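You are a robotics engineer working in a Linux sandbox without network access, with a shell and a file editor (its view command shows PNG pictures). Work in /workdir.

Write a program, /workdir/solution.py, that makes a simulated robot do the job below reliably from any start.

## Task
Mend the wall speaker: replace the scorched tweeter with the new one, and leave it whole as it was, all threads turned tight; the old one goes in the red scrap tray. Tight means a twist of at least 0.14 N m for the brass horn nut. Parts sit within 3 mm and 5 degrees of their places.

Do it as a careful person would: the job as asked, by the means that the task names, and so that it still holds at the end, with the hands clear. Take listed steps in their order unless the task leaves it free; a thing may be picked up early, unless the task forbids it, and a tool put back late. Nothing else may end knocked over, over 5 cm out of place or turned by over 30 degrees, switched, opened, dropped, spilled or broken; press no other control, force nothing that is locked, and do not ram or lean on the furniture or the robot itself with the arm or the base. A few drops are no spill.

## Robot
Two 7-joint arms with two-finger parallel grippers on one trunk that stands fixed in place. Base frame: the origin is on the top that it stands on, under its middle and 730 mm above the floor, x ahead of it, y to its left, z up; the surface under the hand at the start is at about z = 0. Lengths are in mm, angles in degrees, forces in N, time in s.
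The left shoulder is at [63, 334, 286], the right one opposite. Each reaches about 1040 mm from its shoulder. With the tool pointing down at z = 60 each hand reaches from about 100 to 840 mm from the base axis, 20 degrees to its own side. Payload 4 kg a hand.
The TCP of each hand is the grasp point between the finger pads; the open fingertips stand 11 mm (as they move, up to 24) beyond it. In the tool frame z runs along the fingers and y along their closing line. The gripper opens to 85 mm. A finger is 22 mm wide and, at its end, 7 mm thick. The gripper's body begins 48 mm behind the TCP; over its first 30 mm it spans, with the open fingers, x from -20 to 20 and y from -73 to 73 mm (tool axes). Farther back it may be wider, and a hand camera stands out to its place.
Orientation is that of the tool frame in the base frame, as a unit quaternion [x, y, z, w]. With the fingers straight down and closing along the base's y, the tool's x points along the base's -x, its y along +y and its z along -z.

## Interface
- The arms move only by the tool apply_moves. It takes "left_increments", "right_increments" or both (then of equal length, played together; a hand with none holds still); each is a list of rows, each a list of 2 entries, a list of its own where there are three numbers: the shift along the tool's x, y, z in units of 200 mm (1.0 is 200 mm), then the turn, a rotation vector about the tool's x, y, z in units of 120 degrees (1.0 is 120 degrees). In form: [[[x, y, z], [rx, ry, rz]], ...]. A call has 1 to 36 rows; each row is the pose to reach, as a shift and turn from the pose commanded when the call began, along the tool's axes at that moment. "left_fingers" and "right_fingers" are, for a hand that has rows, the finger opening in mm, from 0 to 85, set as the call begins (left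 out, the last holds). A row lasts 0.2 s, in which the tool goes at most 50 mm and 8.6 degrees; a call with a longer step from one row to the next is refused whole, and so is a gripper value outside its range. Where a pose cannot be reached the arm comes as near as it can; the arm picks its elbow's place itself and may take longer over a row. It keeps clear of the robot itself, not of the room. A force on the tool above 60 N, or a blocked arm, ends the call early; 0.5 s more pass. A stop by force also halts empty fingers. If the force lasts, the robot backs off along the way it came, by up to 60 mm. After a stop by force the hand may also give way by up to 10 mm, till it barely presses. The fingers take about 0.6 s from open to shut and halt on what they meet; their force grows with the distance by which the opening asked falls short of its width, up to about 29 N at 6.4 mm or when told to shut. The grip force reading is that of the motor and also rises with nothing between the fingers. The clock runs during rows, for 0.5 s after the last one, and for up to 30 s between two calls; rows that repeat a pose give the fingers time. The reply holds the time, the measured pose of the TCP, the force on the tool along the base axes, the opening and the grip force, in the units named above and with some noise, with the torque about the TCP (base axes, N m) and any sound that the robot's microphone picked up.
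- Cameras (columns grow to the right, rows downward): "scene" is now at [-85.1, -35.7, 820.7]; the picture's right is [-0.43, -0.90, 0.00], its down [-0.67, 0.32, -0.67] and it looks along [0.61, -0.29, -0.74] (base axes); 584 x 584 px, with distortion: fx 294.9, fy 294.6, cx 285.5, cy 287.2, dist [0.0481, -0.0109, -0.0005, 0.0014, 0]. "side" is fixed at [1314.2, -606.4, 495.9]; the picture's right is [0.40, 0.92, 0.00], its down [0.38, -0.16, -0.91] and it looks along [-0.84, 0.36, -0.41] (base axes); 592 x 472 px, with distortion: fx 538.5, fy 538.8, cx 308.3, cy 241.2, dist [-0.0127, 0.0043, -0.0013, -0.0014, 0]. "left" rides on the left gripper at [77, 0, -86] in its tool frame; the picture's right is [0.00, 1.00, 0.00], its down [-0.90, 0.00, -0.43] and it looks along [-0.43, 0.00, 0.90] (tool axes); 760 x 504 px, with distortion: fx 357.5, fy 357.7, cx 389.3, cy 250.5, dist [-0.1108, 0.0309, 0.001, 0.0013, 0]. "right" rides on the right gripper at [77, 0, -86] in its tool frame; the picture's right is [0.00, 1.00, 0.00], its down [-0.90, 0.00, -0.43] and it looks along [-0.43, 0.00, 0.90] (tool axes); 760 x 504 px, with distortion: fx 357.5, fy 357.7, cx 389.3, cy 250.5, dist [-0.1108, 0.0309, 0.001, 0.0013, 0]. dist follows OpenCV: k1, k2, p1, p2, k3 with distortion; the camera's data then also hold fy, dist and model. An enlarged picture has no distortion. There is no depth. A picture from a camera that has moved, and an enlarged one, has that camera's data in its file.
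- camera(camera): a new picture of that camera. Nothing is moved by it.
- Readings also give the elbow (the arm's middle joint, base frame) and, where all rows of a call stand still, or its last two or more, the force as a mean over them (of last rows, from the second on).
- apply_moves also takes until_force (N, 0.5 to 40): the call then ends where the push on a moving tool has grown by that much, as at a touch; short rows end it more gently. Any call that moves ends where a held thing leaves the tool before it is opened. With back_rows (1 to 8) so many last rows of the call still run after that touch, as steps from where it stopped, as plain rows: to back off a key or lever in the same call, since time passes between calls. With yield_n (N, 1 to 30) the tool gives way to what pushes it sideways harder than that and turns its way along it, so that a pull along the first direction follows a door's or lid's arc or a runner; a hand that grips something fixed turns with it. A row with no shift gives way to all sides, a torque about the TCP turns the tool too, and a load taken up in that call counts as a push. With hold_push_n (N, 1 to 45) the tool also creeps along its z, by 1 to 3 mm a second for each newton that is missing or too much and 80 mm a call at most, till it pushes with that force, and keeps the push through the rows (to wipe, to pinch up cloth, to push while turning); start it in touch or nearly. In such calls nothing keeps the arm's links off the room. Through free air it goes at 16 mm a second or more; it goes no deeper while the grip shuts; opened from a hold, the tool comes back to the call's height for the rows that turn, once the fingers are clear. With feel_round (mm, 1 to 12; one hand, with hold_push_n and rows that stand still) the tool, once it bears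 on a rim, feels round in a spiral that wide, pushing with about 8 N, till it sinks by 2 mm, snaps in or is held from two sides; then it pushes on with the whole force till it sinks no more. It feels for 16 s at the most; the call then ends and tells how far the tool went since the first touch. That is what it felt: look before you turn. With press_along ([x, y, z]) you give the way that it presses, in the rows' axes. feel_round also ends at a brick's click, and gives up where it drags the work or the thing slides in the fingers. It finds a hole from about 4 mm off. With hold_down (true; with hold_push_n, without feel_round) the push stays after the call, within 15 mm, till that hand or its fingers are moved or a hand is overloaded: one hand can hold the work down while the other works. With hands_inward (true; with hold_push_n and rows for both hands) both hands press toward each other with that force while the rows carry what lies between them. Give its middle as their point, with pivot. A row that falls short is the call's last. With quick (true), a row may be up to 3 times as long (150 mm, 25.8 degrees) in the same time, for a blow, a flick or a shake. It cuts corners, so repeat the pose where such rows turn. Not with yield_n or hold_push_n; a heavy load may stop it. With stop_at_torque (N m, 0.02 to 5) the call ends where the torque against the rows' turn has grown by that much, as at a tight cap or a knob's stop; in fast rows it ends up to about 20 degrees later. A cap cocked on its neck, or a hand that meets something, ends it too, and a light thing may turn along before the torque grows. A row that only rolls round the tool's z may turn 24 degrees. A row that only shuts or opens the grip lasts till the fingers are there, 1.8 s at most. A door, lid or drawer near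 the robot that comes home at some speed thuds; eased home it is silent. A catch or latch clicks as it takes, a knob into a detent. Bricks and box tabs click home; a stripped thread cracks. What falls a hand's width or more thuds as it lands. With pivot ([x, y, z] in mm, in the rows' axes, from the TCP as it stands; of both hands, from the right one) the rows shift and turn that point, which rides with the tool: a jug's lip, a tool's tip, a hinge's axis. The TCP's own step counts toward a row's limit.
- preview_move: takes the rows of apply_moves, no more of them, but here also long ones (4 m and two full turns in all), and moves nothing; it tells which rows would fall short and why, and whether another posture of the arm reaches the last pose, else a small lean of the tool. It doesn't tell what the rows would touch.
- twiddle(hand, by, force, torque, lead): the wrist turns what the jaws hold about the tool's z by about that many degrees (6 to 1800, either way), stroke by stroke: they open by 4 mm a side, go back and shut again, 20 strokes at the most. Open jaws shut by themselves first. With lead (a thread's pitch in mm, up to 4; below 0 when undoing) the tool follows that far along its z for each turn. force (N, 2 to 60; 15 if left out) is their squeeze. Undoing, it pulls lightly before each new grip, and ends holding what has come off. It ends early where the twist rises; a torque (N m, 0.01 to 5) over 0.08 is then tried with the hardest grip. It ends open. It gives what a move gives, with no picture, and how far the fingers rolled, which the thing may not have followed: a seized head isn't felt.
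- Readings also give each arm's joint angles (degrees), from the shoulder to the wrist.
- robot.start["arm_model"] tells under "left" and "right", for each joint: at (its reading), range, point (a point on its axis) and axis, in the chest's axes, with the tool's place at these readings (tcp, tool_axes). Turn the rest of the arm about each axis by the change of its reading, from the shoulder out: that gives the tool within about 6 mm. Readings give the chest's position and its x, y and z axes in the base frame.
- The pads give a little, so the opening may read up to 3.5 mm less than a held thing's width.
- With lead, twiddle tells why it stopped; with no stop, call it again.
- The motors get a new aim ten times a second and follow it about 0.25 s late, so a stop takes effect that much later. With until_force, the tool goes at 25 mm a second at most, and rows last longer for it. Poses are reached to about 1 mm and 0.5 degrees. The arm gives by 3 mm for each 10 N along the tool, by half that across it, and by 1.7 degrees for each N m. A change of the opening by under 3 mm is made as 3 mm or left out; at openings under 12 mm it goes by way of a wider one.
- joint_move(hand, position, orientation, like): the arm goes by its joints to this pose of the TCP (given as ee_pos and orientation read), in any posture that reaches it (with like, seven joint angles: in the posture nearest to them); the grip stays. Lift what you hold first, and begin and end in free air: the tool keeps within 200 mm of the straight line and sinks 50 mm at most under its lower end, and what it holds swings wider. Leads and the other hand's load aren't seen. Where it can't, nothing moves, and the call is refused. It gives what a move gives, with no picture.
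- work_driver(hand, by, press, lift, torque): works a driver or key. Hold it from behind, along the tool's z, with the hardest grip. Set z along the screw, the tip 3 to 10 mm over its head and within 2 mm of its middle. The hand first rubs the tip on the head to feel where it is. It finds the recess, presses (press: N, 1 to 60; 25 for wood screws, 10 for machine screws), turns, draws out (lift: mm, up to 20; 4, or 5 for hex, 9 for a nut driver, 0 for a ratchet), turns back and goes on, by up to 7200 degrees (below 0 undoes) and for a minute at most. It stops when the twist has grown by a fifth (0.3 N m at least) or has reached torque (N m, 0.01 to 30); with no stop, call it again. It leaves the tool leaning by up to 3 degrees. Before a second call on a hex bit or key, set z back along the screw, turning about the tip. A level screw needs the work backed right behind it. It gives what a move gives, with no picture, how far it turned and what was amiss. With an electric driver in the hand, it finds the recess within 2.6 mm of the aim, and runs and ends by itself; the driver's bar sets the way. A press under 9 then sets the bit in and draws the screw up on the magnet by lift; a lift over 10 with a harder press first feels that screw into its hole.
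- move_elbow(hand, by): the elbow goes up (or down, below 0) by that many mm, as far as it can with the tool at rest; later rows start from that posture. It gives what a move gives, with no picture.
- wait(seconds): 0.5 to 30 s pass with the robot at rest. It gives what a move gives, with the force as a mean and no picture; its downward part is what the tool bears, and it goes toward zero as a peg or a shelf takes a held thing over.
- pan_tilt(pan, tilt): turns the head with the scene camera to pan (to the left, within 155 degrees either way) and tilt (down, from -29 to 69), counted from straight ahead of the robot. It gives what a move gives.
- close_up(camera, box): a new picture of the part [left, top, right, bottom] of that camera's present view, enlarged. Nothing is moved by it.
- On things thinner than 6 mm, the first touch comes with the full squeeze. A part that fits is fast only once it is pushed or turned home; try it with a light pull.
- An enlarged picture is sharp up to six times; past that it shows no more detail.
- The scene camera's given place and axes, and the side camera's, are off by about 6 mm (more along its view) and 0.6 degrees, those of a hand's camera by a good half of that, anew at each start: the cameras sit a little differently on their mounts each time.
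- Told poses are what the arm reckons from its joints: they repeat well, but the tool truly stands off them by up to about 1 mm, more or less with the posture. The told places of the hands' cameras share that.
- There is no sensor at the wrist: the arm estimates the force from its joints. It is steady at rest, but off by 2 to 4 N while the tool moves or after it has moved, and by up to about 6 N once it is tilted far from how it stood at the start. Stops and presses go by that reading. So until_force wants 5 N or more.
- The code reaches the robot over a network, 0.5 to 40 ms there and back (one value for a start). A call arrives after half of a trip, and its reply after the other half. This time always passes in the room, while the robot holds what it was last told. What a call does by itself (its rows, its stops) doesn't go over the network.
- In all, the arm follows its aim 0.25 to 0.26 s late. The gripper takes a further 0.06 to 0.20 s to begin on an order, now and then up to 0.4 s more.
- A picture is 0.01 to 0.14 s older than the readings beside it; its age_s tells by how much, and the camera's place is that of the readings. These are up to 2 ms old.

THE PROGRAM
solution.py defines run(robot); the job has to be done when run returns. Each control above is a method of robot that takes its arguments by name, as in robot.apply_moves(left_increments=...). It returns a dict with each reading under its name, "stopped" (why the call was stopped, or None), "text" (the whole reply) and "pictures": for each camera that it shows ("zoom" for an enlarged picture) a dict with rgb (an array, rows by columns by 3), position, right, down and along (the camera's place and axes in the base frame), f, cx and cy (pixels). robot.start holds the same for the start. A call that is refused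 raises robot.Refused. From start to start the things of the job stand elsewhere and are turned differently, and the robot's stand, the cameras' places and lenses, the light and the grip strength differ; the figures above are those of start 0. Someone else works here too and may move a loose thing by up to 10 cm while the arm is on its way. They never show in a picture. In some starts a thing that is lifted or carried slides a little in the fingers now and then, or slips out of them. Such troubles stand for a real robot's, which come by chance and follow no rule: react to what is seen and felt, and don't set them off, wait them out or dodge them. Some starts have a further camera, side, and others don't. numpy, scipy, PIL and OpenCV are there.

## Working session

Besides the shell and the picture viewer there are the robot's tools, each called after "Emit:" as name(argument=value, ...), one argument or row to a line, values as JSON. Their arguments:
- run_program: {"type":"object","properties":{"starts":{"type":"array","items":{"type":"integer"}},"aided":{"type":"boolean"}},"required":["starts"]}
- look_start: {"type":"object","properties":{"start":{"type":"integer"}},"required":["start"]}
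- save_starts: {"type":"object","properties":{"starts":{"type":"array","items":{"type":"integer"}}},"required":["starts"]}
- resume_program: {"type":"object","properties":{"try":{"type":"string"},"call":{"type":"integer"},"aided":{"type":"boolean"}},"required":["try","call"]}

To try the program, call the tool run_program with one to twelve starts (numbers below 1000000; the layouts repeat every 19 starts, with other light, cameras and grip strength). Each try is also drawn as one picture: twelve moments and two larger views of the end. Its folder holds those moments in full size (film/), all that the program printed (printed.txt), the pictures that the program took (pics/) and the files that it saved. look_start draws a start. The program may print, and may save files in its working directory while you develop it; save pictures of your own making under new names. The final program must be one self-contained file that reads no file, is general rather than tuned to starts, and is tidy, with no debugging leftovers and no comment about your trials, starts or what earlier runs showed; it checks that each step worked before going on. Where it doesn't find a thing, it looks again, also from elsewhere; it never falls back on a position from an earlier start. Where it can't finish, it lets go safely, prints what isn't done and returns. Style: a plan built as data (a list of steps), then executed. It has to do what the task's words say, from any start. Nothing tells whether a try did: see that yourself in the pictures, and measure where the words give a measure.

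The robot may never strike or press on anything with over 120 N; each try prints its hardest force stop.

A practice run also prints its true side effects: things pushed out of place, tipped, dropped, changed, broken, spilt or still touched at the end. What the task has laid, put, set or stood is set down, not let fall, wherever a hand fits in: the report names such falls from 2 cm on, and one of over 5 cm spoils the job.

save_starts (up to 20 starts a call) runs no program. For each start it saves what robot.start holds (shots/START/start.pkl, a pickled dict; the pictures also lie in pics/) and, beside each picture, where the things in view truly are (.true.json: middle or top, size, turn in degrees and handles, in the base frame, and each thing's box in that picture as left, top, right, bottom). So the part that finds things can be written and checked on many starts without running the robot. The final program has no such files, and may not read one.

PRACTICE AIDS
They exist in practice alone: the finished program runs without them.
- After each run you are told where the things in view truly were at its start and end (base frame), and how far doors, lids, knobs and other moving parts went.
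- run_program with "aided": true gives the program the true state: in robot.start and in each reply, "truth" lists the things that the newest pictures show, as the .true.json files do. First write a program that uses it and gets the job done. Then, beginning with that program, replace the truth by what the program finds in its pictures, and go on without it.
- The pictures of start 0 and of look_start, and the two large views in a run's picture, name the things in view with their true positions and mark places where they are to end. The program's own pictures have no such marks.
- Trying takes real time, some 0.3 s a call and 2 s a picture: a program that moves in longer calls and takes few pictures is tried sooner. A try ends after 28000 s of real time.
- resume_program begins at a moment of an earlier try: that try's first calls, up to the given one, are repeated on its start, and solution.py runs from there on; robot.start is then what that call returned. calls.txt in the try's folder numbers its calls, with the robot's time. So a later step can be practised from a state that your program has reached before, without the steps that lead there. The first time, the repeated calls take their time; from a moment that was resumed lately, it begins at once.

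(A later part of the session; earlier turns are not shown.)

View /workdir/pics/ov.png

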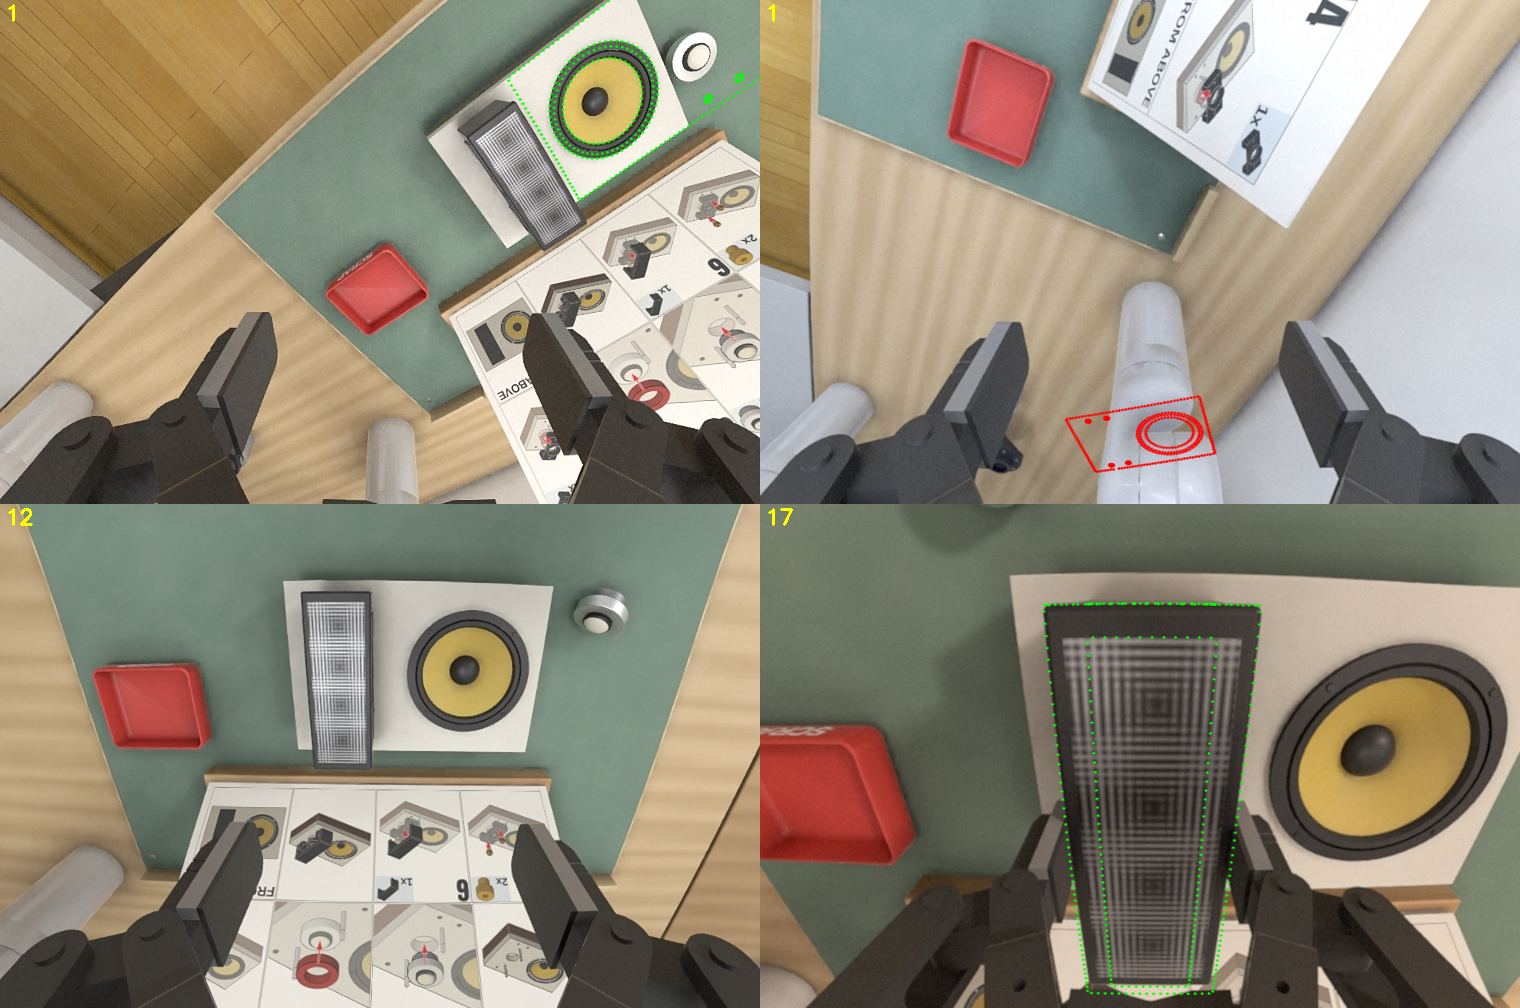

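```bash
cd /workdir && cat src/a_model.py src/b_vision.py
```

```text
"""Replace the scorched tweeter of a wall speaker.

Every thing of the job is modelled as a few coloured blocks and drums. The models serve to find
the things in the pictures of the hand camera, to measure how a part sits in the fingers and to
keep the hand clear of its surroundings. Lengths are in mm, angles in degrees; a pose is a
4 x 4 matrix in the base frame.
"""
import math
from collections import namedtuple
from itertools import product

import cv2
import numpy as np
from scipy import ndimage
from scipy.optimize import least_squares
from scipy.spatial.transform import Rotation


class Trouble(Exception):
    """A step went wrong, and may be tried again."""


# ---------------------------------------------------------------------------------------- poses

inv = np.linalg.inv
norm = np.linalg.norm


def pose(at=(0, 0, 0), turn=(0, 0, 0)):
    """The pose with this position and this rotation vector."""
    result = np.eye(4)
    result[:3, :3] = Rotation.from_rotvec(np.array(turn, float), degrees=True).as_matrix()
    result[:3, 3] = at
    return result


def frame(at, axes):
    result = pose(at)
    result[:3, :3] = Rotation.from_matrix(axes).as_matrix()
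    return result


def shift(x=0.0, y=0.0, z=0.0):
    return pose((x, y, z))


def spin(x=0.0, y=0.0, z=0.0):
    return pose(turn=(x, y, z))


def carried(by, points):
    return np.asarray(points, float) @ by[:3, :3].T + by[:3, 3]


def turn_of(matrix):
    return Rotation.from_matrix(matrix[:3, :3]).as_rotvec(degrees=True)


def heading(vector):
    return math.degrees(math.atan2(vector[1], vector[0]))


def wrapped(angle, period=360):
    return (angle + period / 2) % period - period / 2


def angle_between(a, b):
    return math.degrees(math.acos(np.clip(a @ b, -1, 1)))


def between(start, goal, share):
    """The pose that lies this share of the way from start to goal."""
    step = inv(start) @ goal
    return start @ pose(share * step[:3, 3], share * turn_of(step))


def aimed(point, yaw, tilt=0, back=0):
    """The tool pointing down at a point from `back` away, with its x along the heading `yaw`
    and its fingers tilted that way by `tilt`."""
    return shift(*point) @ spin(z=yaw) @ spin(x=180) @ spin(y=tilt) @ shift(z=-back)


def unit(vectors):
    return vectors / np.maximum(norm(vectors, axis=-1, keepdims=True), 1e-9)


# --------------------------------------------------------------------------------------- shapes

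MAT_LEVEL = 10.0
GREEN, WHITE, SILVER, GREY = (82, 104, 95), (200, 200, 200), (230, 235, 245), (100, 102, 108)
DARK, RED, BROWN, WOOD = (46, 46, 50), (170, 48, 46), (100, 58, 30), (195, 162, 120)
BRASS, YELLOW, CREAM = (180, 140, 42), (188, 162, 74), (215, 215, 205)
PALETTE = (GREEN, WHITE, SILVER, GREY, DARK, RED, BROWN, WOOD, BRASS, YELLOW, CREAM)
VAGUE = (np.nan,) * 3
NO_EDGES, TOP_EDGES, ALL_EDGES = range(3)

Solid = namedtuple("Solid", "colour middle half round bore edges")


def block(colour, x, y, z, edges=ALL_EDGES):
    """A box; a single number for x or y means that far to either side."""
    spans = np.array([(-s, s) if np.isscalar(s) else sorted(s) for s in (x, y, z)], float)
    return Solid(colour, spans.mean(1), np.ptp(spans, axis=1) / 2, False, 0, edges)


def drum(colour, radius, z, at=(0, 0), bore=0, edges=ALL_EDGES):
    half = np.array([radius, radius, (z[1] - z[0]) / 2])
    return Solid(colour, np.array([*at, np.mean(z)]), half, True, bore, edges)


def outline(solid, spacing):
    """Points along the edges of a solid, each followed by the direction of its edge."""
    rows = []
    levels = (1, -1) if solid.edges != TOP_EDGES else (1,)
    if solid.round:
        for radius in filter(None, (solid.half[0], solid.bore)):
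            for t in np.linspace(0, 2 * np.pi, max(14, int(6.3 * radius / spacing)), False):
                c, s = math.cos(t), math.sin(t)
                rows += [(radius * c, radius * s, k * solid.half[2], -s, c, 0) for k in levels]
    else:
        for axis in (0, 1, 2)[:1 + len(levels)]:
            count = math.ceil(2 * solid.half[axis] / spacing)
            for t in (2 * np.arange(count) + 1) / count - 1:
                for signs in ((1, 1), (1, -1), (-1, 1), (-1, -1)):
                    point = np.insert(np.array(signs, float), axis, t)
                    if axis == 2 or point[2] in levels:
                        rows.append((*point * solid.half, *np.eye(3)[axis]))
    return np.array(rows) + (*solid.middle, 0, 0, 0)


class Shape:
    """Solids about an origin under their middle. `face` is the height of what shows from above,
    `period` the turn after which the shape looks the same (0 if it is round), `width` its size
    between the fingers and `grip` the height of the TCP when it is held."""

    def __init__(self, solids, face=0, period=0, width=0, grip=0, spacing=3):
        self.solids, self.face, self.period = solids, face, period
        self.width, self.grip = width, grip
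        self.points = np.vstack([outline(s._replace(edges=ALL_EDGES), 8)[:, :3] for s in solids])
        traced = [outline(s, spacing) for s in solids if s.edges != NO_EDGES]
        self.edges = np.vstack(traced) if traced else None
        self.radius = norm(self.points[:, :2], axis=1).max()

    def column(self):
        """Points that fill the space through which the shape is lowered into its place."""
        half = abs(self.points[:, :2]).max(0)
        spans = [np.linspace(-side, side, 2 + int(side / 7)) for side in half]
        points = np.stack(np.meshgrid(*spans, np.arange(0, 91, 15)), axis=-1).reshape(-1, 3)
        points[:, :2] *= self.radius / np.maximum(norm(points[:, :2], axis=1), self.radius)[:, None]
        return points


def tweeter(flange, dome):
    return Shape([drum(DARK, 19.5, (0, 16)), drum(flange, 25.8, (16, 28)),
                  drum(DARK, 14.7, (28, 33)), drum(dome, 12, (33, 34.5), edges=TOP_EDGES),
                  drum(dome, 6, (34.5, 38), edges=NO_EDGES)],
                 face=28, width=52, grip=38, spacing=2)


SIDES = (-1, 1)
WOOFER = (-120, 0)
SPEAKER = Shape(
    [block(VAGUE, (-193, 57), 85, (0, 48), NO_EDGES), block(WHITE, (-193, 57), 85, (48, 60), TOP_EDGES),
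     drum(DARK, 61.15, (60, 62.3), WOOFER, 56, TOP_EDGES), drum(DARK, 57, (59, 60), WOOFER, 0, NO_EDGES),
     drum(YELLOW, 45, (59, 59.5), WOOFER, 0, TOP_EDGES), drum(DARK, 14, (59, 60), WOOFER, 0, NO_EDGES)]
    + [drum(DARK, 3.7, (59, 60), (18 * i, 70.3 * j), 0, TOP_EDGES) for i in SIDES for j in SIDES]
    + [drum(VAGUE, 3, (60, 101), (0, 48 * j), 0, NO_EDGES) for j in SIDES],
    face=60, period=360, spacing=6)
TRAY_FLOOR = 4
TRAY = Shape(
    [block(RED, 57, 47, (3, TRAY_FLOOR), NO_EDGES)]
    + [block(RED, (56 * i, 59 * i), 45, (3, 31)) for i in SIDES]
    + [block(RED, 55, (46 * j, 49 * j), (3, 31)) for j in SIDES],
    face=25, period=180, spacing=5)
GUARD = Shape(
    [block(DARK, 26.7, 75.8, (66.8, 72.7)), block(GREY, 21.4, 68, (72.7, 74.3), NO_EDGES),
     block(GREY, 16, 68, (72.7, 74.3), TOP_EDGES)]
    + [block(DARK, 24, (65.5 * j, 75.5 * j), (9, 66.8)) for j in SIDES]
    + [drum(DARK, 3, (0, 9), (18 * i, 70.3 * j), 0, NO_EDGES) for i in SIDES for j in SIDES],
    face=73, period=180, width=54, grip=75)
PLATE = Shape(
    [block(DARK, 27, 59, (23, 28), TOP_EDGES), drum(DARK, 25.6, (28, 39), edges=TOP_EDGES),
     drum(VAGUE, 16, (38, 39), edges=NO_EDGES)]
    + [block(DARK, 27, (37 * j, 59 * j), (0, 23), NO_EDGES) for j in SIDES],
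    face=28, period=180, width=54, grip=38, spacing=2)
NUT = Shape(
    [drum(BRASS, 7.5, (0, 11), edges=NO_EDGES), drum(BRASS, 10.55, (11, 23)),
     drum(DARK, 3.2, (22, 23.4), edges=TOP_EDGES)],
    face=23, width=21.5, grip=36, spacing=1.2)
RING = Shape([drum(RED, 25.8, (0, 11), bore=16)], face=11, width=52, grip=21, spacing=2)

# `seat` is where a part's origin lies in the speaker's frame once it is fitted, `entry` how far
# above that it first meets its hole or stud.
Part = namedtuple("Part", "shape seat entry")
PARTS = {
    "guard": Part(GUARD, (0, 0, 51), 9),
    "first nut": Part(NUT, (0, -48, 88), 13),
    "second nut": Part(NUT, (0, 48, 88), 13),
    "horn plate": Part(PLATE, (0, 0, 60), 41),
    "spacer ring": Part(RING, (0, 0, 72), 10),
    "old tweeter": Part(tweeter(BROWN, DARK), (0, 0, 44), 16),
    "new tweeter": Part(tweeter(SILVER, CREAM), (0, 0, 44), 16),
}


def fingertip(opening):
    """How far the fingertips stand beyond the TCP."""
    return 24 - 13 * (opening / 85) ** 2


def hand_shape(opening):
    """The gripper and its camera in the tool frame."""
    gap, tip = opening / 2, fingertip(opening)
    boxes = [(38, 45, (-220, -88)), (20, 45, (-90, -60)), ((-56, -30), 20, (-130, -78)),
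             ((38, 102), 20, (-130, -72)), ((35, 82), 50, (-170, -130))]
    for j in SIDES:
        boxes += [(11, (j * gap, j * (gap + 7)), (tip - 40, tip)),
                  (11, (j * gap, j * (gap + 14)), (tip - 40, tip - 10)),
                  (15, (j * gap, j * (gap + 30)), (-48, tip - 36)),
                  (20, (j * (gap + 8), j * (62 + gap / 4)), (-78, -40))]
    return Shape([block(VAGUE, *box, NO_EDGES) for box in boxes])


class Body:
    """A shape at a pose."""

    def __init__(self, shape, place=None):
        self.shape, self.pose = shape, place

    @property
    def points(self):
        return carried(self.pose, self.shape.points)

    def distance(self, points):
        """From each point to the surface; below zero inside."""
        local = carried(inv(self.pose), points)
        nearest = np.full(len(points), np.inf)
        for solid in self.shape.solids:
            beyond = abs(local - solid.middle) - solid.half
            if solid.round:
                beyond[:, 0] = norm((local - solid.middle)[:, :2], axis=1) - solid.half[0]
                beyond = beyond[:, ::2]
            gap = norm(np.maximum(beyond, 0), axis=1) + np.minimum(beyond.max(1), 0)
            nearest = np.minimum(nearest, gap)
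        return nearest


def through_circle(start, rays, radius):
    """Where rays enter and leave an upright cylinder about the origin."""
    a = (rays[:, :2] ** 2).sum(1)
    b = rays[:, :2] @ start[:2]
    square = b * b - a * (start[:2] @ start[:2] - radius ** 2)
    root = np.sqrt(np.maximum(square, 0))
    return np.where(square > 0, (-b - root) / a, np.inf), (-b + root) / a


def cast(eye, targets, bodies):
    """How far the rays from the eye through the targets go, the colour that they meet and how
    well it is lit. Of two solids with much the same surface the later one shows."""
    depth, light = np.full(len(targets), np.inf), np.ones(len(targets))
    colour = np.tile(np.array(GREEN, float), (len(targets), 1))
    for body in bodies:
        rays = unit(targets - eye) @ body.pose[:3, :3] + 1e-9
        for solid in body.shape.solids:
            start = carried(inv(body.pose), eye) - solid.middle
            near = (-np.sign(rays) * solid.half - start) / rays
            far = (np.sign(rays) * solid.half - start) / rays
            enter, leave = near.max(1), far.min(1)
            normal = -np.sign(rays) * (near == enter[:, None])
            if solid.round:
                wall, out = through_circle(start, rays, solid.half[0])
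                enter, leave = np.maximum(wall, near[:, 2]), np.minimum(out, far[:, 2])
                outward = np.ones(len(rays))
                if solid.bore:
                    into, across = through_circle(start, rays, solid.bore)
                    hollow = (into <= enter) & (enter <= across)
                    enter, outward = np.where(hollow, across, enter), np.where(hollow, -1, 1)
                radial = unit((start + np.minimum(enter, 1e6)[:, None] * rays) * (1, 1, 0))
                normal = np.where((enter > near[:, 2])[:, None], radial * outward[:, None],
                                  -np.sign(rays) * (0, 0, 1))
            hit = (0 < enter) & (enter < leave) & (enter < depth + 0.9)
            depth[hit], colour[hit] = enter[hit], solid.colour
            light[hit] = 0.6 + 0.4 * np.maximum(normal[hit] @ body.pose[2, :3], 0)
    return depth, colour, light


# --------------------------------------------------------------------------------------- vision

NOMINAL_MOUNT = shift(77, 0, -86.2) @ spin(y=-25.5) @ spin(z=90)
# Brightness, green against purple and red against blue; shadows change the first most.
OPPONENT = np.array([[0.12, 0.12, 0.12], [-0.5, 1, -0.5], [0.6, 0, -0.6]], np.float32)

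# How freely a fit may shift and turn a body along and about its own x, y and z.
ON_MAT = (30, 30, 0, 0, 0, 15)
IN_FINGERS = (1, 10, 10, 12, 0, 1.5)
ANY_WAY = (10, 10, 10, 10, 10, 10)
FIXED = (0,) * 6

Match = namedtuple("Match", "keep target normal found telling")
Fit = namedtuple("Fit", "pose support seen mount")


class Shot:
    """A picture of the hand camera, with the tool's pose and the camera's place on the tool."""

    def __init__(self, picture, mount, balance, opening):
        self.rgb = (picture["rgb"] * balance).astype(np.float32)
        self.focal = np.array([picture["f"], picture.get("fy", picture["f"])])
        self.centre = np.array([picture["cx"], picture["cy"]]) - 0.5
        self.lens = np.array(picture.get("dist", np.zeros(5)), float)
        self.zoom = max(1.0, self.focal[0] / 500)
        self.tones = cv2.GaussianBlur(self.rgb, (0, 0), 0.8 * self.zoom) @ OPPONENT.T
        axes = np.column_stack([picture[k] for k in ("right", "down", "along")])
        self.tool = frame(picture["position"], axes) @ inv(NOMINAL_MOUNT)
        self.mount = mount
        self.hand = Body(hand_shape(opening), self.tool)

    @property
    def eye(self):
        return (self.tool @ self.mount)[:3, 3]

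    def pixels(self, points, mount=None):
        local = carried(inv(self.tool @ (self.mount if mount is None else mount)), points)
        x, y = np.clip(local[:, :2] / np.maximum(local[:, 2:], 1e-3), -2, 2).T
        k1, k2, p1, p2, _ = self.lens
        rr = x * x + y * y
        radial = 1 + k1 * rr + k2 * rr * rr
        bent = np.column_stack([x * radial + 2 * p1 * x * y + p2 * (rr + 2 * x * x),
                                y * radial + 2 * p2 * x * y + p1 * (rr + 2 * y * y)])
        return bent * self.focal + self.centre

    def shows(self, pixels):
        return ((pixels > 5) & (pixels < np.array(self.rgb.shape[1::-1]) - 6)).all(1)

    def likeness(self, colours, grid):
        """For each colour, how well it fits what is seen at a grid of points: 1 where no colour
        of the palette fits better."""
        where = self.pixels(grid.reshape(-1, 3)).reshape(*grid.shape[:2], 2).astype(np.float32)
        seen = hue(cv2.remap(cv2.GaussianBlur(self.rgb, (0, 0), 1), where, None, cv2.INTER_LINEAR))
        shown = self.shows(where.reshape(-1, 2)).reshape(grid.shape[:2])
        misfit = {colour: ((seen - hue(colour)) ** 2).sum(2) for colour in PALETTE}
        least = np.min(list(misfit.values()), axis=0)
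        return [shown * np.exp((least - misfit[colour]) / 0.025) for colour in colours]


def hue(rgb):
    """A colour in terms that change little with the light."""
    red, green, blue = np.moveaxis(np.log(np.asarray(rgb, np.float32) + 12), -1, 0)
    return np.stack([red - green, 0.6 * (blue - green), 0.18 * green], axis=-1)


def level_grid(middle, reach, cell, z):
    steps = np.arange(-round(reach / cell), round(reach / cell) + 1) * cell
    x, y = np.meshgrid(middle[0] + steps, middle[1] + steps)
    return np.dstack([x, y, np.full_like(x, z, dtype=float)])


def find_edges(shot, body, others, reach):
    """Look across each edge of the body that should show, up to `reach` pixels to either side,
    for the change of colour that belongs there. Either face of a crease may be the brighter."""
    points = carried(body.pose, body.shape.edges[:, :3])
    along = body.shape.edges[:, 3:] @ body.pose[:3, :3].T
    distance = norm(points - shot.eye, axis=1)
    aside = unit(np.cross(along, points - shot.eye))
    aside *= (1.3 * shot.zoom * distance / shot.focal[0])[:, None]
    depth, colour, light = (np.split(result, 3) for result in cast(
        shot.eye, np.vstack([points, points + aside, points - aside]), [*others, body, shot.hand]))
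    change = colour[1] * light[1][:, None] - colour[2] * light[2][:, None]
    change = np.nan_to_num(change) @ OPPONENT.T
    crease = (colour[1] == colour[2]).all(1)
    pixels = shot.pixels(points)
    keep = (depth[0] > distance - 1.5) & shot.shows(pixels)
    keep &= norm(change, axis=1) > np.where(crease, 4, 12)
    if not keep.any():
        return Match(keep, pixels[keep], pixels[keep], keep[keep], keep[keep])
    points, pixels, change, crease = points[keep], pixels[keep], change[keep], crease[keep]
    normal = unit(shot.pixels(points + 0.1 * along[keep]) - pixels) @ ((0, 1), (-1, 0))
    normal *= np.sign(((shot.pixels(points + aside[keep]) - pixels) * normal).sum(1))[:, None]

    steps = np.arange(-2 * reach - 4, 2 * reach + 5) * shot.zoom / 2
    lines = (pixels[:, None] + normal[:, None] * steps[:, None]).astype(np.float32)
    profile = cv2.remap(shot.tones, lines, None, cv2.INTER_CUBIC, borderMode=cv2.BORDER_REPLICATE)
    slope, steps = profile[:, 4:] - profile[:, :-4], steps[3:-3]
    strength = np.einsum("nkc,nc->nk", slope, unit(change))
    strength[crease] = abs(strength[crease])
    likeness = np.clip(strength / (norm(slope, axis=2) + 1e-6), 0, 1)
    before, middle, after = strength[:, :-2], strength[:, 1:-1], strength[:, 2:]
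    merit = np.where((middle >= before) & (middle > after), np.sqrt(np.maximum(middle, 0)), 0)
    merit *= likeness[:, 1:-1] ** 2 * np.exp(-0.5 * (steps / (reach * shot.zoom)) ** 2)
    best = np.arange(len(pixels)), merit.argmax(1)
    a, b, c = before[best], middle[best], after[best]
    offset = steps[best[1]] + shot.zoom / 4 * (a - c) / np.minimum(a - 2 * b + c, -1e-6)
    found = (merit[best] > 0) & (b > np.maximum(2.5, 0.06 * norm(change, axis=1)))
    return Match(keep, pixels + normal * offset[:, None], normal, found, ~crease)


def fit(shots, body, others, freedom, reaches=(12, 8, 5, 3, 2), mount_freedom=FIXED):
    """Move a body (and, given the freedom, the camera's mount) till its edges lie on those in
    the pictures. `support` is the share of them that do so in the end, `seen` their number."""
    pivot = shift(z=body.shape.face)
    scale = np.array([*freedom, *mount_freedom], float)
    if not body.shape.period:
        scale[5] = 0
    free = scale > 0
    mount = shots[0].mount

    def poses(values):
        change = np.zeros(12)
        change[free] = values * scale[free]
        return (body.pose @ pivot @ pose(change[:3], change[3:6]) @ inv(pivot),
                mount @ pose(change[6:9], change[9:]))

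    def misses(values):
        place, camera = poses(values)
        return np.concatenate([
            ((shot.pixels(carried(place, body.shape.edges[match.keep, :3]), camera) - match.target)
             * match.normal).sum(1)[match.found] / shot.zoom
            for shot, match in zip(shots, matches)])

    values = np.zeros(free.sum())
    for reach in reaches:
        place, camera = poses(values)
        for shot in shots:
            shot.mount = camera
        matches = [find_edges(shot, Body(body.shape, place), others, reach) for shot in shots]
        values = least_squares(lambda v: np.r_[misses(v), v], values, loss="cauchy",
                               f_scale=max(0.5, reach / 5), max_nfev=12).x
    place, camera = poses(values)
    telling = np.concatenate([match.telling[match.found] for match in matches])
    seen = int((abs(misses(values)[telling]) < 1.3).sum())
    return Fit(place, seen / max(1, sum(match.telling.sum() for match in matches)), seen, camera)


def sure(found, shape):
    return found.support > 0.55 and found.seen > 0.1 * len(shape.edges)


def candidates(shot, shape, level, others, count=6):
    """The poses, standing at this level, at which the picture looks most like the shape: its
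    colours inside its outline, and its rim's colour not outside."""
    cell = float(np.clip(shape.radius / 20, 1.5, 4))
    below = shot.eye[2] - level - shape.face
    grid = level_grid(shot.eye, min(1.6 * below, 600), cell, level + shape.face)
    colours = list({solid.colour for solid in shape.solids} & set(PALETTE))
    coarse = grid[::3, ::3].reshape(-1, 3)
    hidden = cast(shot.eye, coarse, [*others, shot.hand])[0] < norm(coarse - shot.eye, axis=1)
    hidden = hidden.reshape(grid[::3, ::3].shape[:2]).repeat(3, 0).repeat(3, 1)[:len(grid), :len(grid)]
    views = [view * ~hidden for view in shot.likeness(colours, grid)]
    patch = level_grid((0, 0), shape.radius + 4 * cell, cell, shape.face)
    best, best_yaw = np.zeros(grid.shape[:2]), np.zeros(grid.shape[:2])
    for yaw in range(0, shape.period or 1, 6):
        depth, seen, _ = cast(np.array([0, 0, 1e5]), patch.reshape(-1, 3), [Body(shape, spin(z=yaw))])
        inside = np.isfinite(depth).reshape(patch.shape[:2])
        areas = [(seen == colour).all(1).reshape(inside.shape) for colour in colours]
        rim = inside & ~ndimage.binary_erosion(inside)
        around = ndimage.binary_dilation(inside, iterations=3) & ~inside
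        score = sum(cv2.filter2D(view, -1, area / np.sum(areas) - around * area[rim].mean() / around.sum(),
                                 borderType=cv2.BORDER_CONSTANT) for view, area in zip(views, areas))
        best_yaw[score > best] = yaw
        best = np.maximum(best, score)
    peaks = np.argwhere((best > 0.2) & (best == ndimage.maximum_filter(best, 9)))
    peaks = sorted(map(tuple, peaks), key=lambda peak: -best[peak])[:count]
    return [pose((*grid[peak][:2], level), (0, 0, best_yaw[peak])) for peak in peaks]


class Mat:
    """The mat's outline, and what stands on it besides the known bodies."""

    CELL, REACH = 4.0, 640

    def __init__(self, shots, middle, bodies):
        grid = level_grid(middle, self.REACH, self.CELL, MAT_LEVEL)
        self.points = grid.reshape(-1, 3)
        green = np.any([shot.likeness([GREEN], grid)[0] > 0.9 for shot in shots], axis=0)
        patches, _ = ndimage.label(ndimage.binary_opening(green, iterations=2))
        sizes = np.bincount(patches.ravel())[1:]
        green = np.isin(patches, 1 + np.flatnonzero(sizes > 0.2 * sizes.max(initial=0)))
        if not green.any():
            raise Trouble("no mat is in sight")
        corners = cv2.convexHull(np.argwhere(green)[:, ::-1].astype(np.int32))
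        whole = cv2.fillConvexPoly(np.zeros(green.shape, np.uint8), corners, 1) > 0
        known = np.min([body.distance(self.points) for body in bodies], axis=0) < 25
        strange = ndimage.binary_opening(whole & ~green & ~known.reshape(green.shape), iterations=3)
        self.to_border, self.to_strange = self.depth_in(whole), self.depth_in(~strange)
        self.clutter = []
        for rim in cv2.findContours(strange.astype(np.uint8), cv2.RETR_EXTERNAL, cv2.CHAIN_APPROX_NONE)[0]:
            at, size, yaw = cv2.minAreaRect(grid[rim[:, 0, 1], rim[:, 0, 0], :2].astype(np.float32))
            patch = Shape([block(VAGUE, size[0] / 2, size[1] / 2, (-1, 0), NO_EDGES)])
            self.clutter.append(Body(patch, pose((*at, MAT_LEVEL), (0, 0, yaw))))

    def depth_in(self, area):
        return self.CELL * (ndimage.distance_transform_edt(area) - ndimage.distance_transform_edt(~area))

    def read(self, chart, points):
        cells = (points[:, :2] - self.points[0, :2]) / self.CELL
        return ndimage.map_coordinates(chart, cells.T[::-1], order=1, mode="nearest")

    def inside(self, points):
        """How far each point lies inside the mat's border."""
        return self.read(self.to_border, points)

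    def distance(self, points):
        """From each point to the strange things, taken to rise steeply from a low foot."""
        gap = self.read(self.to_strange, points)
        return np.maximum(gap, (points[:, 2] - MAT_LEVEL - 35 + 2 * gap) / math.sqrt(5))
```

```bash
cd /workdir && cat src/c_arm.py dev/debug.py dev/build.sh dev/lg.sh
```

```text
# ------------------------------------------------------------------------------------------ arm

class Arm:
    """One arm: its moves, its readings and its camera."""

    def __init__(self, robot, hand):
        self.robot, self.hand, self.reply = robot, hand, robot.start
        model = robot.start["arm_model"][hand]
        joints = np.array([*model["point"], model["tcp"]])
        self.shoulder = np.array(robot.start["chest position"]) + (*joints[0, :2], joints[1, 2])
        self.links = norm(np.diff(joints[1::2], axis=0), axis=1)
        self.bias = np.zeros(3)
        self.aim = self.pose
        self.load = 0
        self.mount, self.balance = NOMINAL_MOUNT, np.ones(3)
        self.whole_view = None

    def read(self, what):
        return self.reply[f"{self.hand}_{what}"]

    @property
    def pose(self):
        axes = Rotation.from_quat(self.read("orientation")).as_matrix()
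        return frame(np.array(self.read("ee_pos")) + self.bias, axes)

    def bearing(self, point):
        return heading(point - self.shoulder)

    def wrist(self, tool):
        return carried(tool, (0, 0, -self.links[2])) - self.shoulder

    def reaches(self, tool):
        wrist = self.wrist(tool)
        return (320 < norm(wrist) < self.links[:2].sum() - 22
                and abs(wrapped(heading(tool[:3, 0]) - heading(wrist))) < 135)

    def posture(self, tool):
        """Joint angles for this pose with the elbow straight up."""
        upper, lower, _ = self.links
        wrist = self.wrist(tool)
        span = min(norm(wrist), upper + lower - 1)
        outward = unit(wrist * (1, 1, 0))
        lift = math.acos((upper ** 2 + span ** 2 - lower ** 2) / (2 * upper * span))
        shoulder = 90 - math.degrees(math.asin(wrist[2] / norm(wrist)) + lift)
        elbow = math.degrees(math.acos((span ** 2 - upper ** 2 - lower ** 2) / (2 * upper * lower)))
        tilt = math.degrees(math.asin(tool[:3, 2] @ outward))
        return [heading(wrist), shoulder, 0, elbow, 0, 180 - shoulder - elbow - tilt,
                wrapped(heading(tool[:3, 0]) - heading(wrist))]

    def call(self, control, goal=None, **arguments):
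        """Run a control of the robot, keep track of the commanded pose, and notice a lost load."""
        self.reply = getattr(self.robot, control)(**arguments)
        self.aim = self.pose if goal is None or self.reply["stopped"] else goal
        if self.read("opening") < self.load - 6 and self.load:
            raise Trouble("the part has slipped from the fingers")
        return self.reply["stopped"]

    def move(self, goal, stride=30, rest=0, opening=None, **options):
        """Go straight to a pose, `stride` in a row. Returns why it stopped short, if it did."""
        start, step = self.aim, inv(self.aim) @ goal
        count = max(1, math.ceil(norm(step[:3, 3]) / stride), math.ceil(norm(turn_of(step)) / 7))
        path = [between(start, goal, min(k / count, 1)) for k in range(1, count + rest + 1)]
        if opening is not None:
            options[f"{self.hand}_fingers"] = float(min(opening, 85))
        for first in range(0, len(path), 36):
            leg = path[first:first + 36]
            steps = [inv(self.aim) @ row for row in leg]
            options[f"{self.hand}_increments"] = [
                [(row[:3, 3] / 200).tolist(), (turn_of(row) / 120).tolist()] for row in steps]
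            if self.call("apply_moves", leg[-1], **options):
                return self.reply["stopped"]
        return None

    def go(self, goal, **options):
        """A move through free air, which has to arrive."""
        stopped = self.move(goal, **options)
        if stopped or norm(self.pose[:3, 3] - goal[:3, 3]) > 6:
            self.aim = self.pose
            raise Trouble(f"the hand did not arrive: {stopped or 'out of reach'}")

    def swing(self, goal):
        """Go to a pose by the joints, into the posture with the elbow up."""
        self.call("joint_move", goal, hand=self.hand, position=(goal[:3, 3] - self.bias).tolist(),
                  orientation=Rotation.from_matrix(goal[:3, :3]).as_quat().tolist(),
                  like=self.posture(goal))

    def centre(self, goal):
        """Go to a pose, and take out what is left of the sideways error."""
        self.go(goal, stride=10, rest=2)
        for _ in range(3):
            error = (goal - self.pose)[:2, 3]
            if norm(error) < 0.55:
                break
            self.go(shift(*(error - 0.35 * unit(error))) @ self.aim, rest=2)
        self.aim[:2, 3] = goal[:2, 3]

    def feel_to(self, goal, force=5):
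        """Go slowly until the hand touches. Tells whether it did; a stop counts as a touch only
        if the hand gets no farther when it tries again."""
        reached = None
        while self.move(goal, stride=2.5, until_force=force):
            left = norm(goal[:3, 3] - self.pose[:3, 3])
            if reached is not None and left > reached - 1.2:
                return True
            reached = left
        return False

    def fingers(self, opening):
        self.load = 0
        self.move(self.aim, opening=opening, rest=1)

    def twiddle(self, by, lead, **options):
        return self.call("twiddle", hand=self.hand, by=by, lead=lead, force=20, **options)

    def look(self, at=None):
        """A picture of the hand camera, enlarged about some points if they are small in it."""
        picture = None
        if at is not None:
            pixels = self.whole_view.pixels(carried(self.whole_view.tool @ inv(self.pose), at))
            size = np.array(self.whole_view.rgb.shape[1::-1])
            share = max(0.3, ((np.ptp(pixels, axis=0) + 70) / size).max())
            if share < 0.7:
                corner = np.clip(pixels.min(0) + np.ptp(pixels, axis=0) / 2 - share * size / 2,
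                                 0, size - share * size)
                box = [int(side) for side in (*corner, *(corner + share * size))]
                picture = self.robot.close_up(camera=self.hand, box=box)["pictures"]["zoom"]
        whole = picture is None
        if whole:
            picture = self.robot.camera(camera=self.hand)["pictures"][self.hand]
        shot = Shot(picture, self.mount, self.balance, self.read("opening"))
        if whole:
            self.whole_view = shot
        self.bias += 0.3 * (shot.tool - self.pose)[:3, 3]
        return shot




# ======== development wrapper
import time, pickle, traceback
np.set_printoptions(suppress=True,precision=2,linewidth=200)
_log=open('log.txt','w'); _st={'pic':0,'call':0,'job':None,'fits':[]}
def _w(*a): print(*a,file=_log,flush=True)
def _S(T):
    j=_st['job']; B=j.speaker.pose if j and j.speaker.pose is not None else np.eye(4)
    B=B.copy(); B[2,3]=0; P=inv(B)@T
    return '[%.1f %.1f %.1f y%.1f t%.1f %.1f]'%(*P[:3,3],heading(P[:3,0]),*np.degrees(np.arcsin(P[2,:2].clip(-1,1))))
_call=Arm.call
def _callw(self,control,goal=None,**k):
    try: return _call(self,control,goal,**k)
    finally:
        _st['call']+=1; r=self.reply
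        ex={a:b for a,b in k.items() if 'incr' not in a and a not in('hand','position','orientation','like')}
        extra=' '.join(l for l in r['text'].split('\n') if l.startswith(('sound','heard','fingers rolled')) or 'thud' in l or 'click' in l)
        _w(f"  c{_st['call']} t{r['time']:.0f}",control[:5],self.hand[0],_S(self.pose),'o%.1f'%self.read('opening'),'F',self.read('contact_force'),'q3 %d q7 %d'%tuple(self.read('joint angles')[2::4]),ex or '',('STOP '+r['stopped'][:90]) if r['stopped'] else '',extra)
Arm.call=_callw
_look=Arm.look
def _lookw(self,at=None):
    s=_look(self,at); _st['pic']+=1; _st['call']+=1; s.n=_st['pic']; _w(f"  c{_st['call']} PIC {s.n} zoom {s.zoom:.1f}"); return s
Arm.look=_lookw
_fit=fit
def _name(shape):
    return next((n for n,p in PARTS.items() if p.shape is shape),'speaker' if shape is SPEAKER else 'tray' if shape is TRAY else '?')
def fit(shots,body,others,freedom,*a,**k):
    f=_fit(shots,body,others,freedom,*a,**k); d=inv(body.pose)@f.pose
    _w('      fit',_name(body.shape),'p%d'%getattr(shots[0],'n',0),_S(f.pose),'d',d[:3,3],turn_of(d),'sup %.2f'%f.support,f.seen,'free',''.join('1' if x else '0' for x in freedom))
    _st['fits'].append(dict(pic=getattr(shots[0],'n',0),name=_name(body.shape),guess=body.pose,pose=f.pose,freedom=freedom,mount=shots[0].mount,balance=_st['job'].arm.balance,opening=_st['job'].arm.read('opening'),others=[(_name(o.shape),o.pose) for o in others if _name(o.shape)!='?'],support=f.support))
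    return f
def _wrap(n):
    f=getattr(Job,n)
    def g(self,*a,**k):
        _st['job']=self; _w('>',n,*[x for x in a if isinstance(x,str)])
        try: r=f(self,*a,**k)
        except Exception as e: _w('! ',n,repr(e)); raise
        if n in('check_grip','note_grip'): _w('     grip',self.grip[:3,3],'lean %.1f'%self.lean(),'seen',self.grip_as_seen[:3,3])
        if n=='best_grasp': _w('     ',r)
        if n=='free_spot': _w('     ',_S(r))
        if n=='survey': _w('     mount',(self.arm.mount-NOMINAL_MOUNT)[:3,3],'balance',self.arm.balance,'speaker',self.speaker.pose[:3,3],'bias',self.arm.bias)
        return r
    g.__name__=n; setattr(Job,n,g); return f,g
_m=dict(_wrap(n) for n in ('clear_the_way','survey','bring_near','lay_aside','scrap','fit_part','screw_on','withdraw','recover','approach','close_on','check_grip','note_grip','best_grasp','free_spot','put','insert','release','check_seated','search'))
def _save(job,i):
    d=dict(i=i,call=_st['call'],pic=_st['pic'],speaker=job.speaker.pose,tray=job.tray.pose,parts={n:b.pose for n,b in job.parts.items()},mat=None if job.mat is None else {**job.mat.__dict__,'clutter':[(b.shape.solids[0].half,b.pose) for b in job.mat.clutter]},
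      rest={k:v for k,v in job.__dict__.items() if k not in('arm','idle_arm','speaker','tray','parts','mat')},
      arm={k:v for k,v in job.arm.__dict__.items() if k not in('robot','whole_view','reply')},view=job.arm.whole_view and {k:v for k,v in job.arm.whole_view.__dict__.items() if k!='hand'},reply={k:v for k,v in job.arm.reply.items() if k!='pictures'})
    pickle.dump(d,open('state_%02d_c%d.pkl'%(i,_st['call']),'wb'))
def _restore(self,robot):
    d=pickle.load(open(RESUME,'rb')); self.__dict__.update(d['rest']); _st.update(call=d['call'],pic=d['pic'],job=self)
    self.arm=Arm.__new__(Arm); self.arm.__dict__.update(d['arm']); self.arm.robot=robot; self.arm.reply=d['reply']
    self.arm.whole_view=Shot.__new__(Shot); self.arm.whole_view.__dict__.update(d['view'])
    self.speaker,self.tray=Body(SPEAKER,d['speaker']),Body(TRAY,d['tray']); self.parts={n:Body(PARTS[n].shape,p) for n,p in d['parts'].items()}
    self.mat=Mat.__new__(Mat); self.mat.__dict__.update(d['mat']); self.mat.clutter=[Body(Shape([block(VAGUE,h[0],h[1],(-1,0),NO_EDGES)]),p) for h,p in self.mat.clutter]
def _step(i,f):
    def g(job,*a):
        if i>1: _save(job,i)
        _w('=== step',i,'call',_st['call']); return f(job,*a)
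    g.__name__=f.__name__; return g
PLAN[:]=[(_step(i,_m.get(s[0],s[0])),*s[1:]) for i,s in enumerate(PLAN)]
RESUME=None
STEPS=None
#OPTIONS
if RESUME:
    Job.__init__=_restore; PLAN[:]=PLAN[pickle.load(open(RESUME,'rb'))['i']:]
if STEPS: PLAN[:]=PLAN[:STEPS]
_run=run
def run(robot):
    t=time.time()
    try: _run(robot)
    except BaseException: print(traceback.format_exc()[-1500:])
    pickle.dump(_st['fits'],open('fits.pkl','wb')); print('real s',int(time.time()-t))
cd /workdir; cat src/a_model.py src/b_vision.py src/c_arm.py src/d_job.py > solution.py
if [ "$1" != final ]; then python - "$1" <<'X' >> solution.py
import sys
print(open('/workdir/dev/debug.py').read().replace('#OPTIONS',sys.argv[1]))
X
fi
python -m py_compile solution.py
#!/bin/sh
# lg.sh run [fits]
f=/workdir/runs/$1/log.txt
if [ -n "$2" ]; then cat $f; else grep -v '      fit' $f; fi | sed -e 's/stopped in row/row/; s/(right hand): the force on the tool changed.*/touch/; s/apply r //; s/right_fingers/fing/; s/until_force/uf/' | cut -c1-170
```

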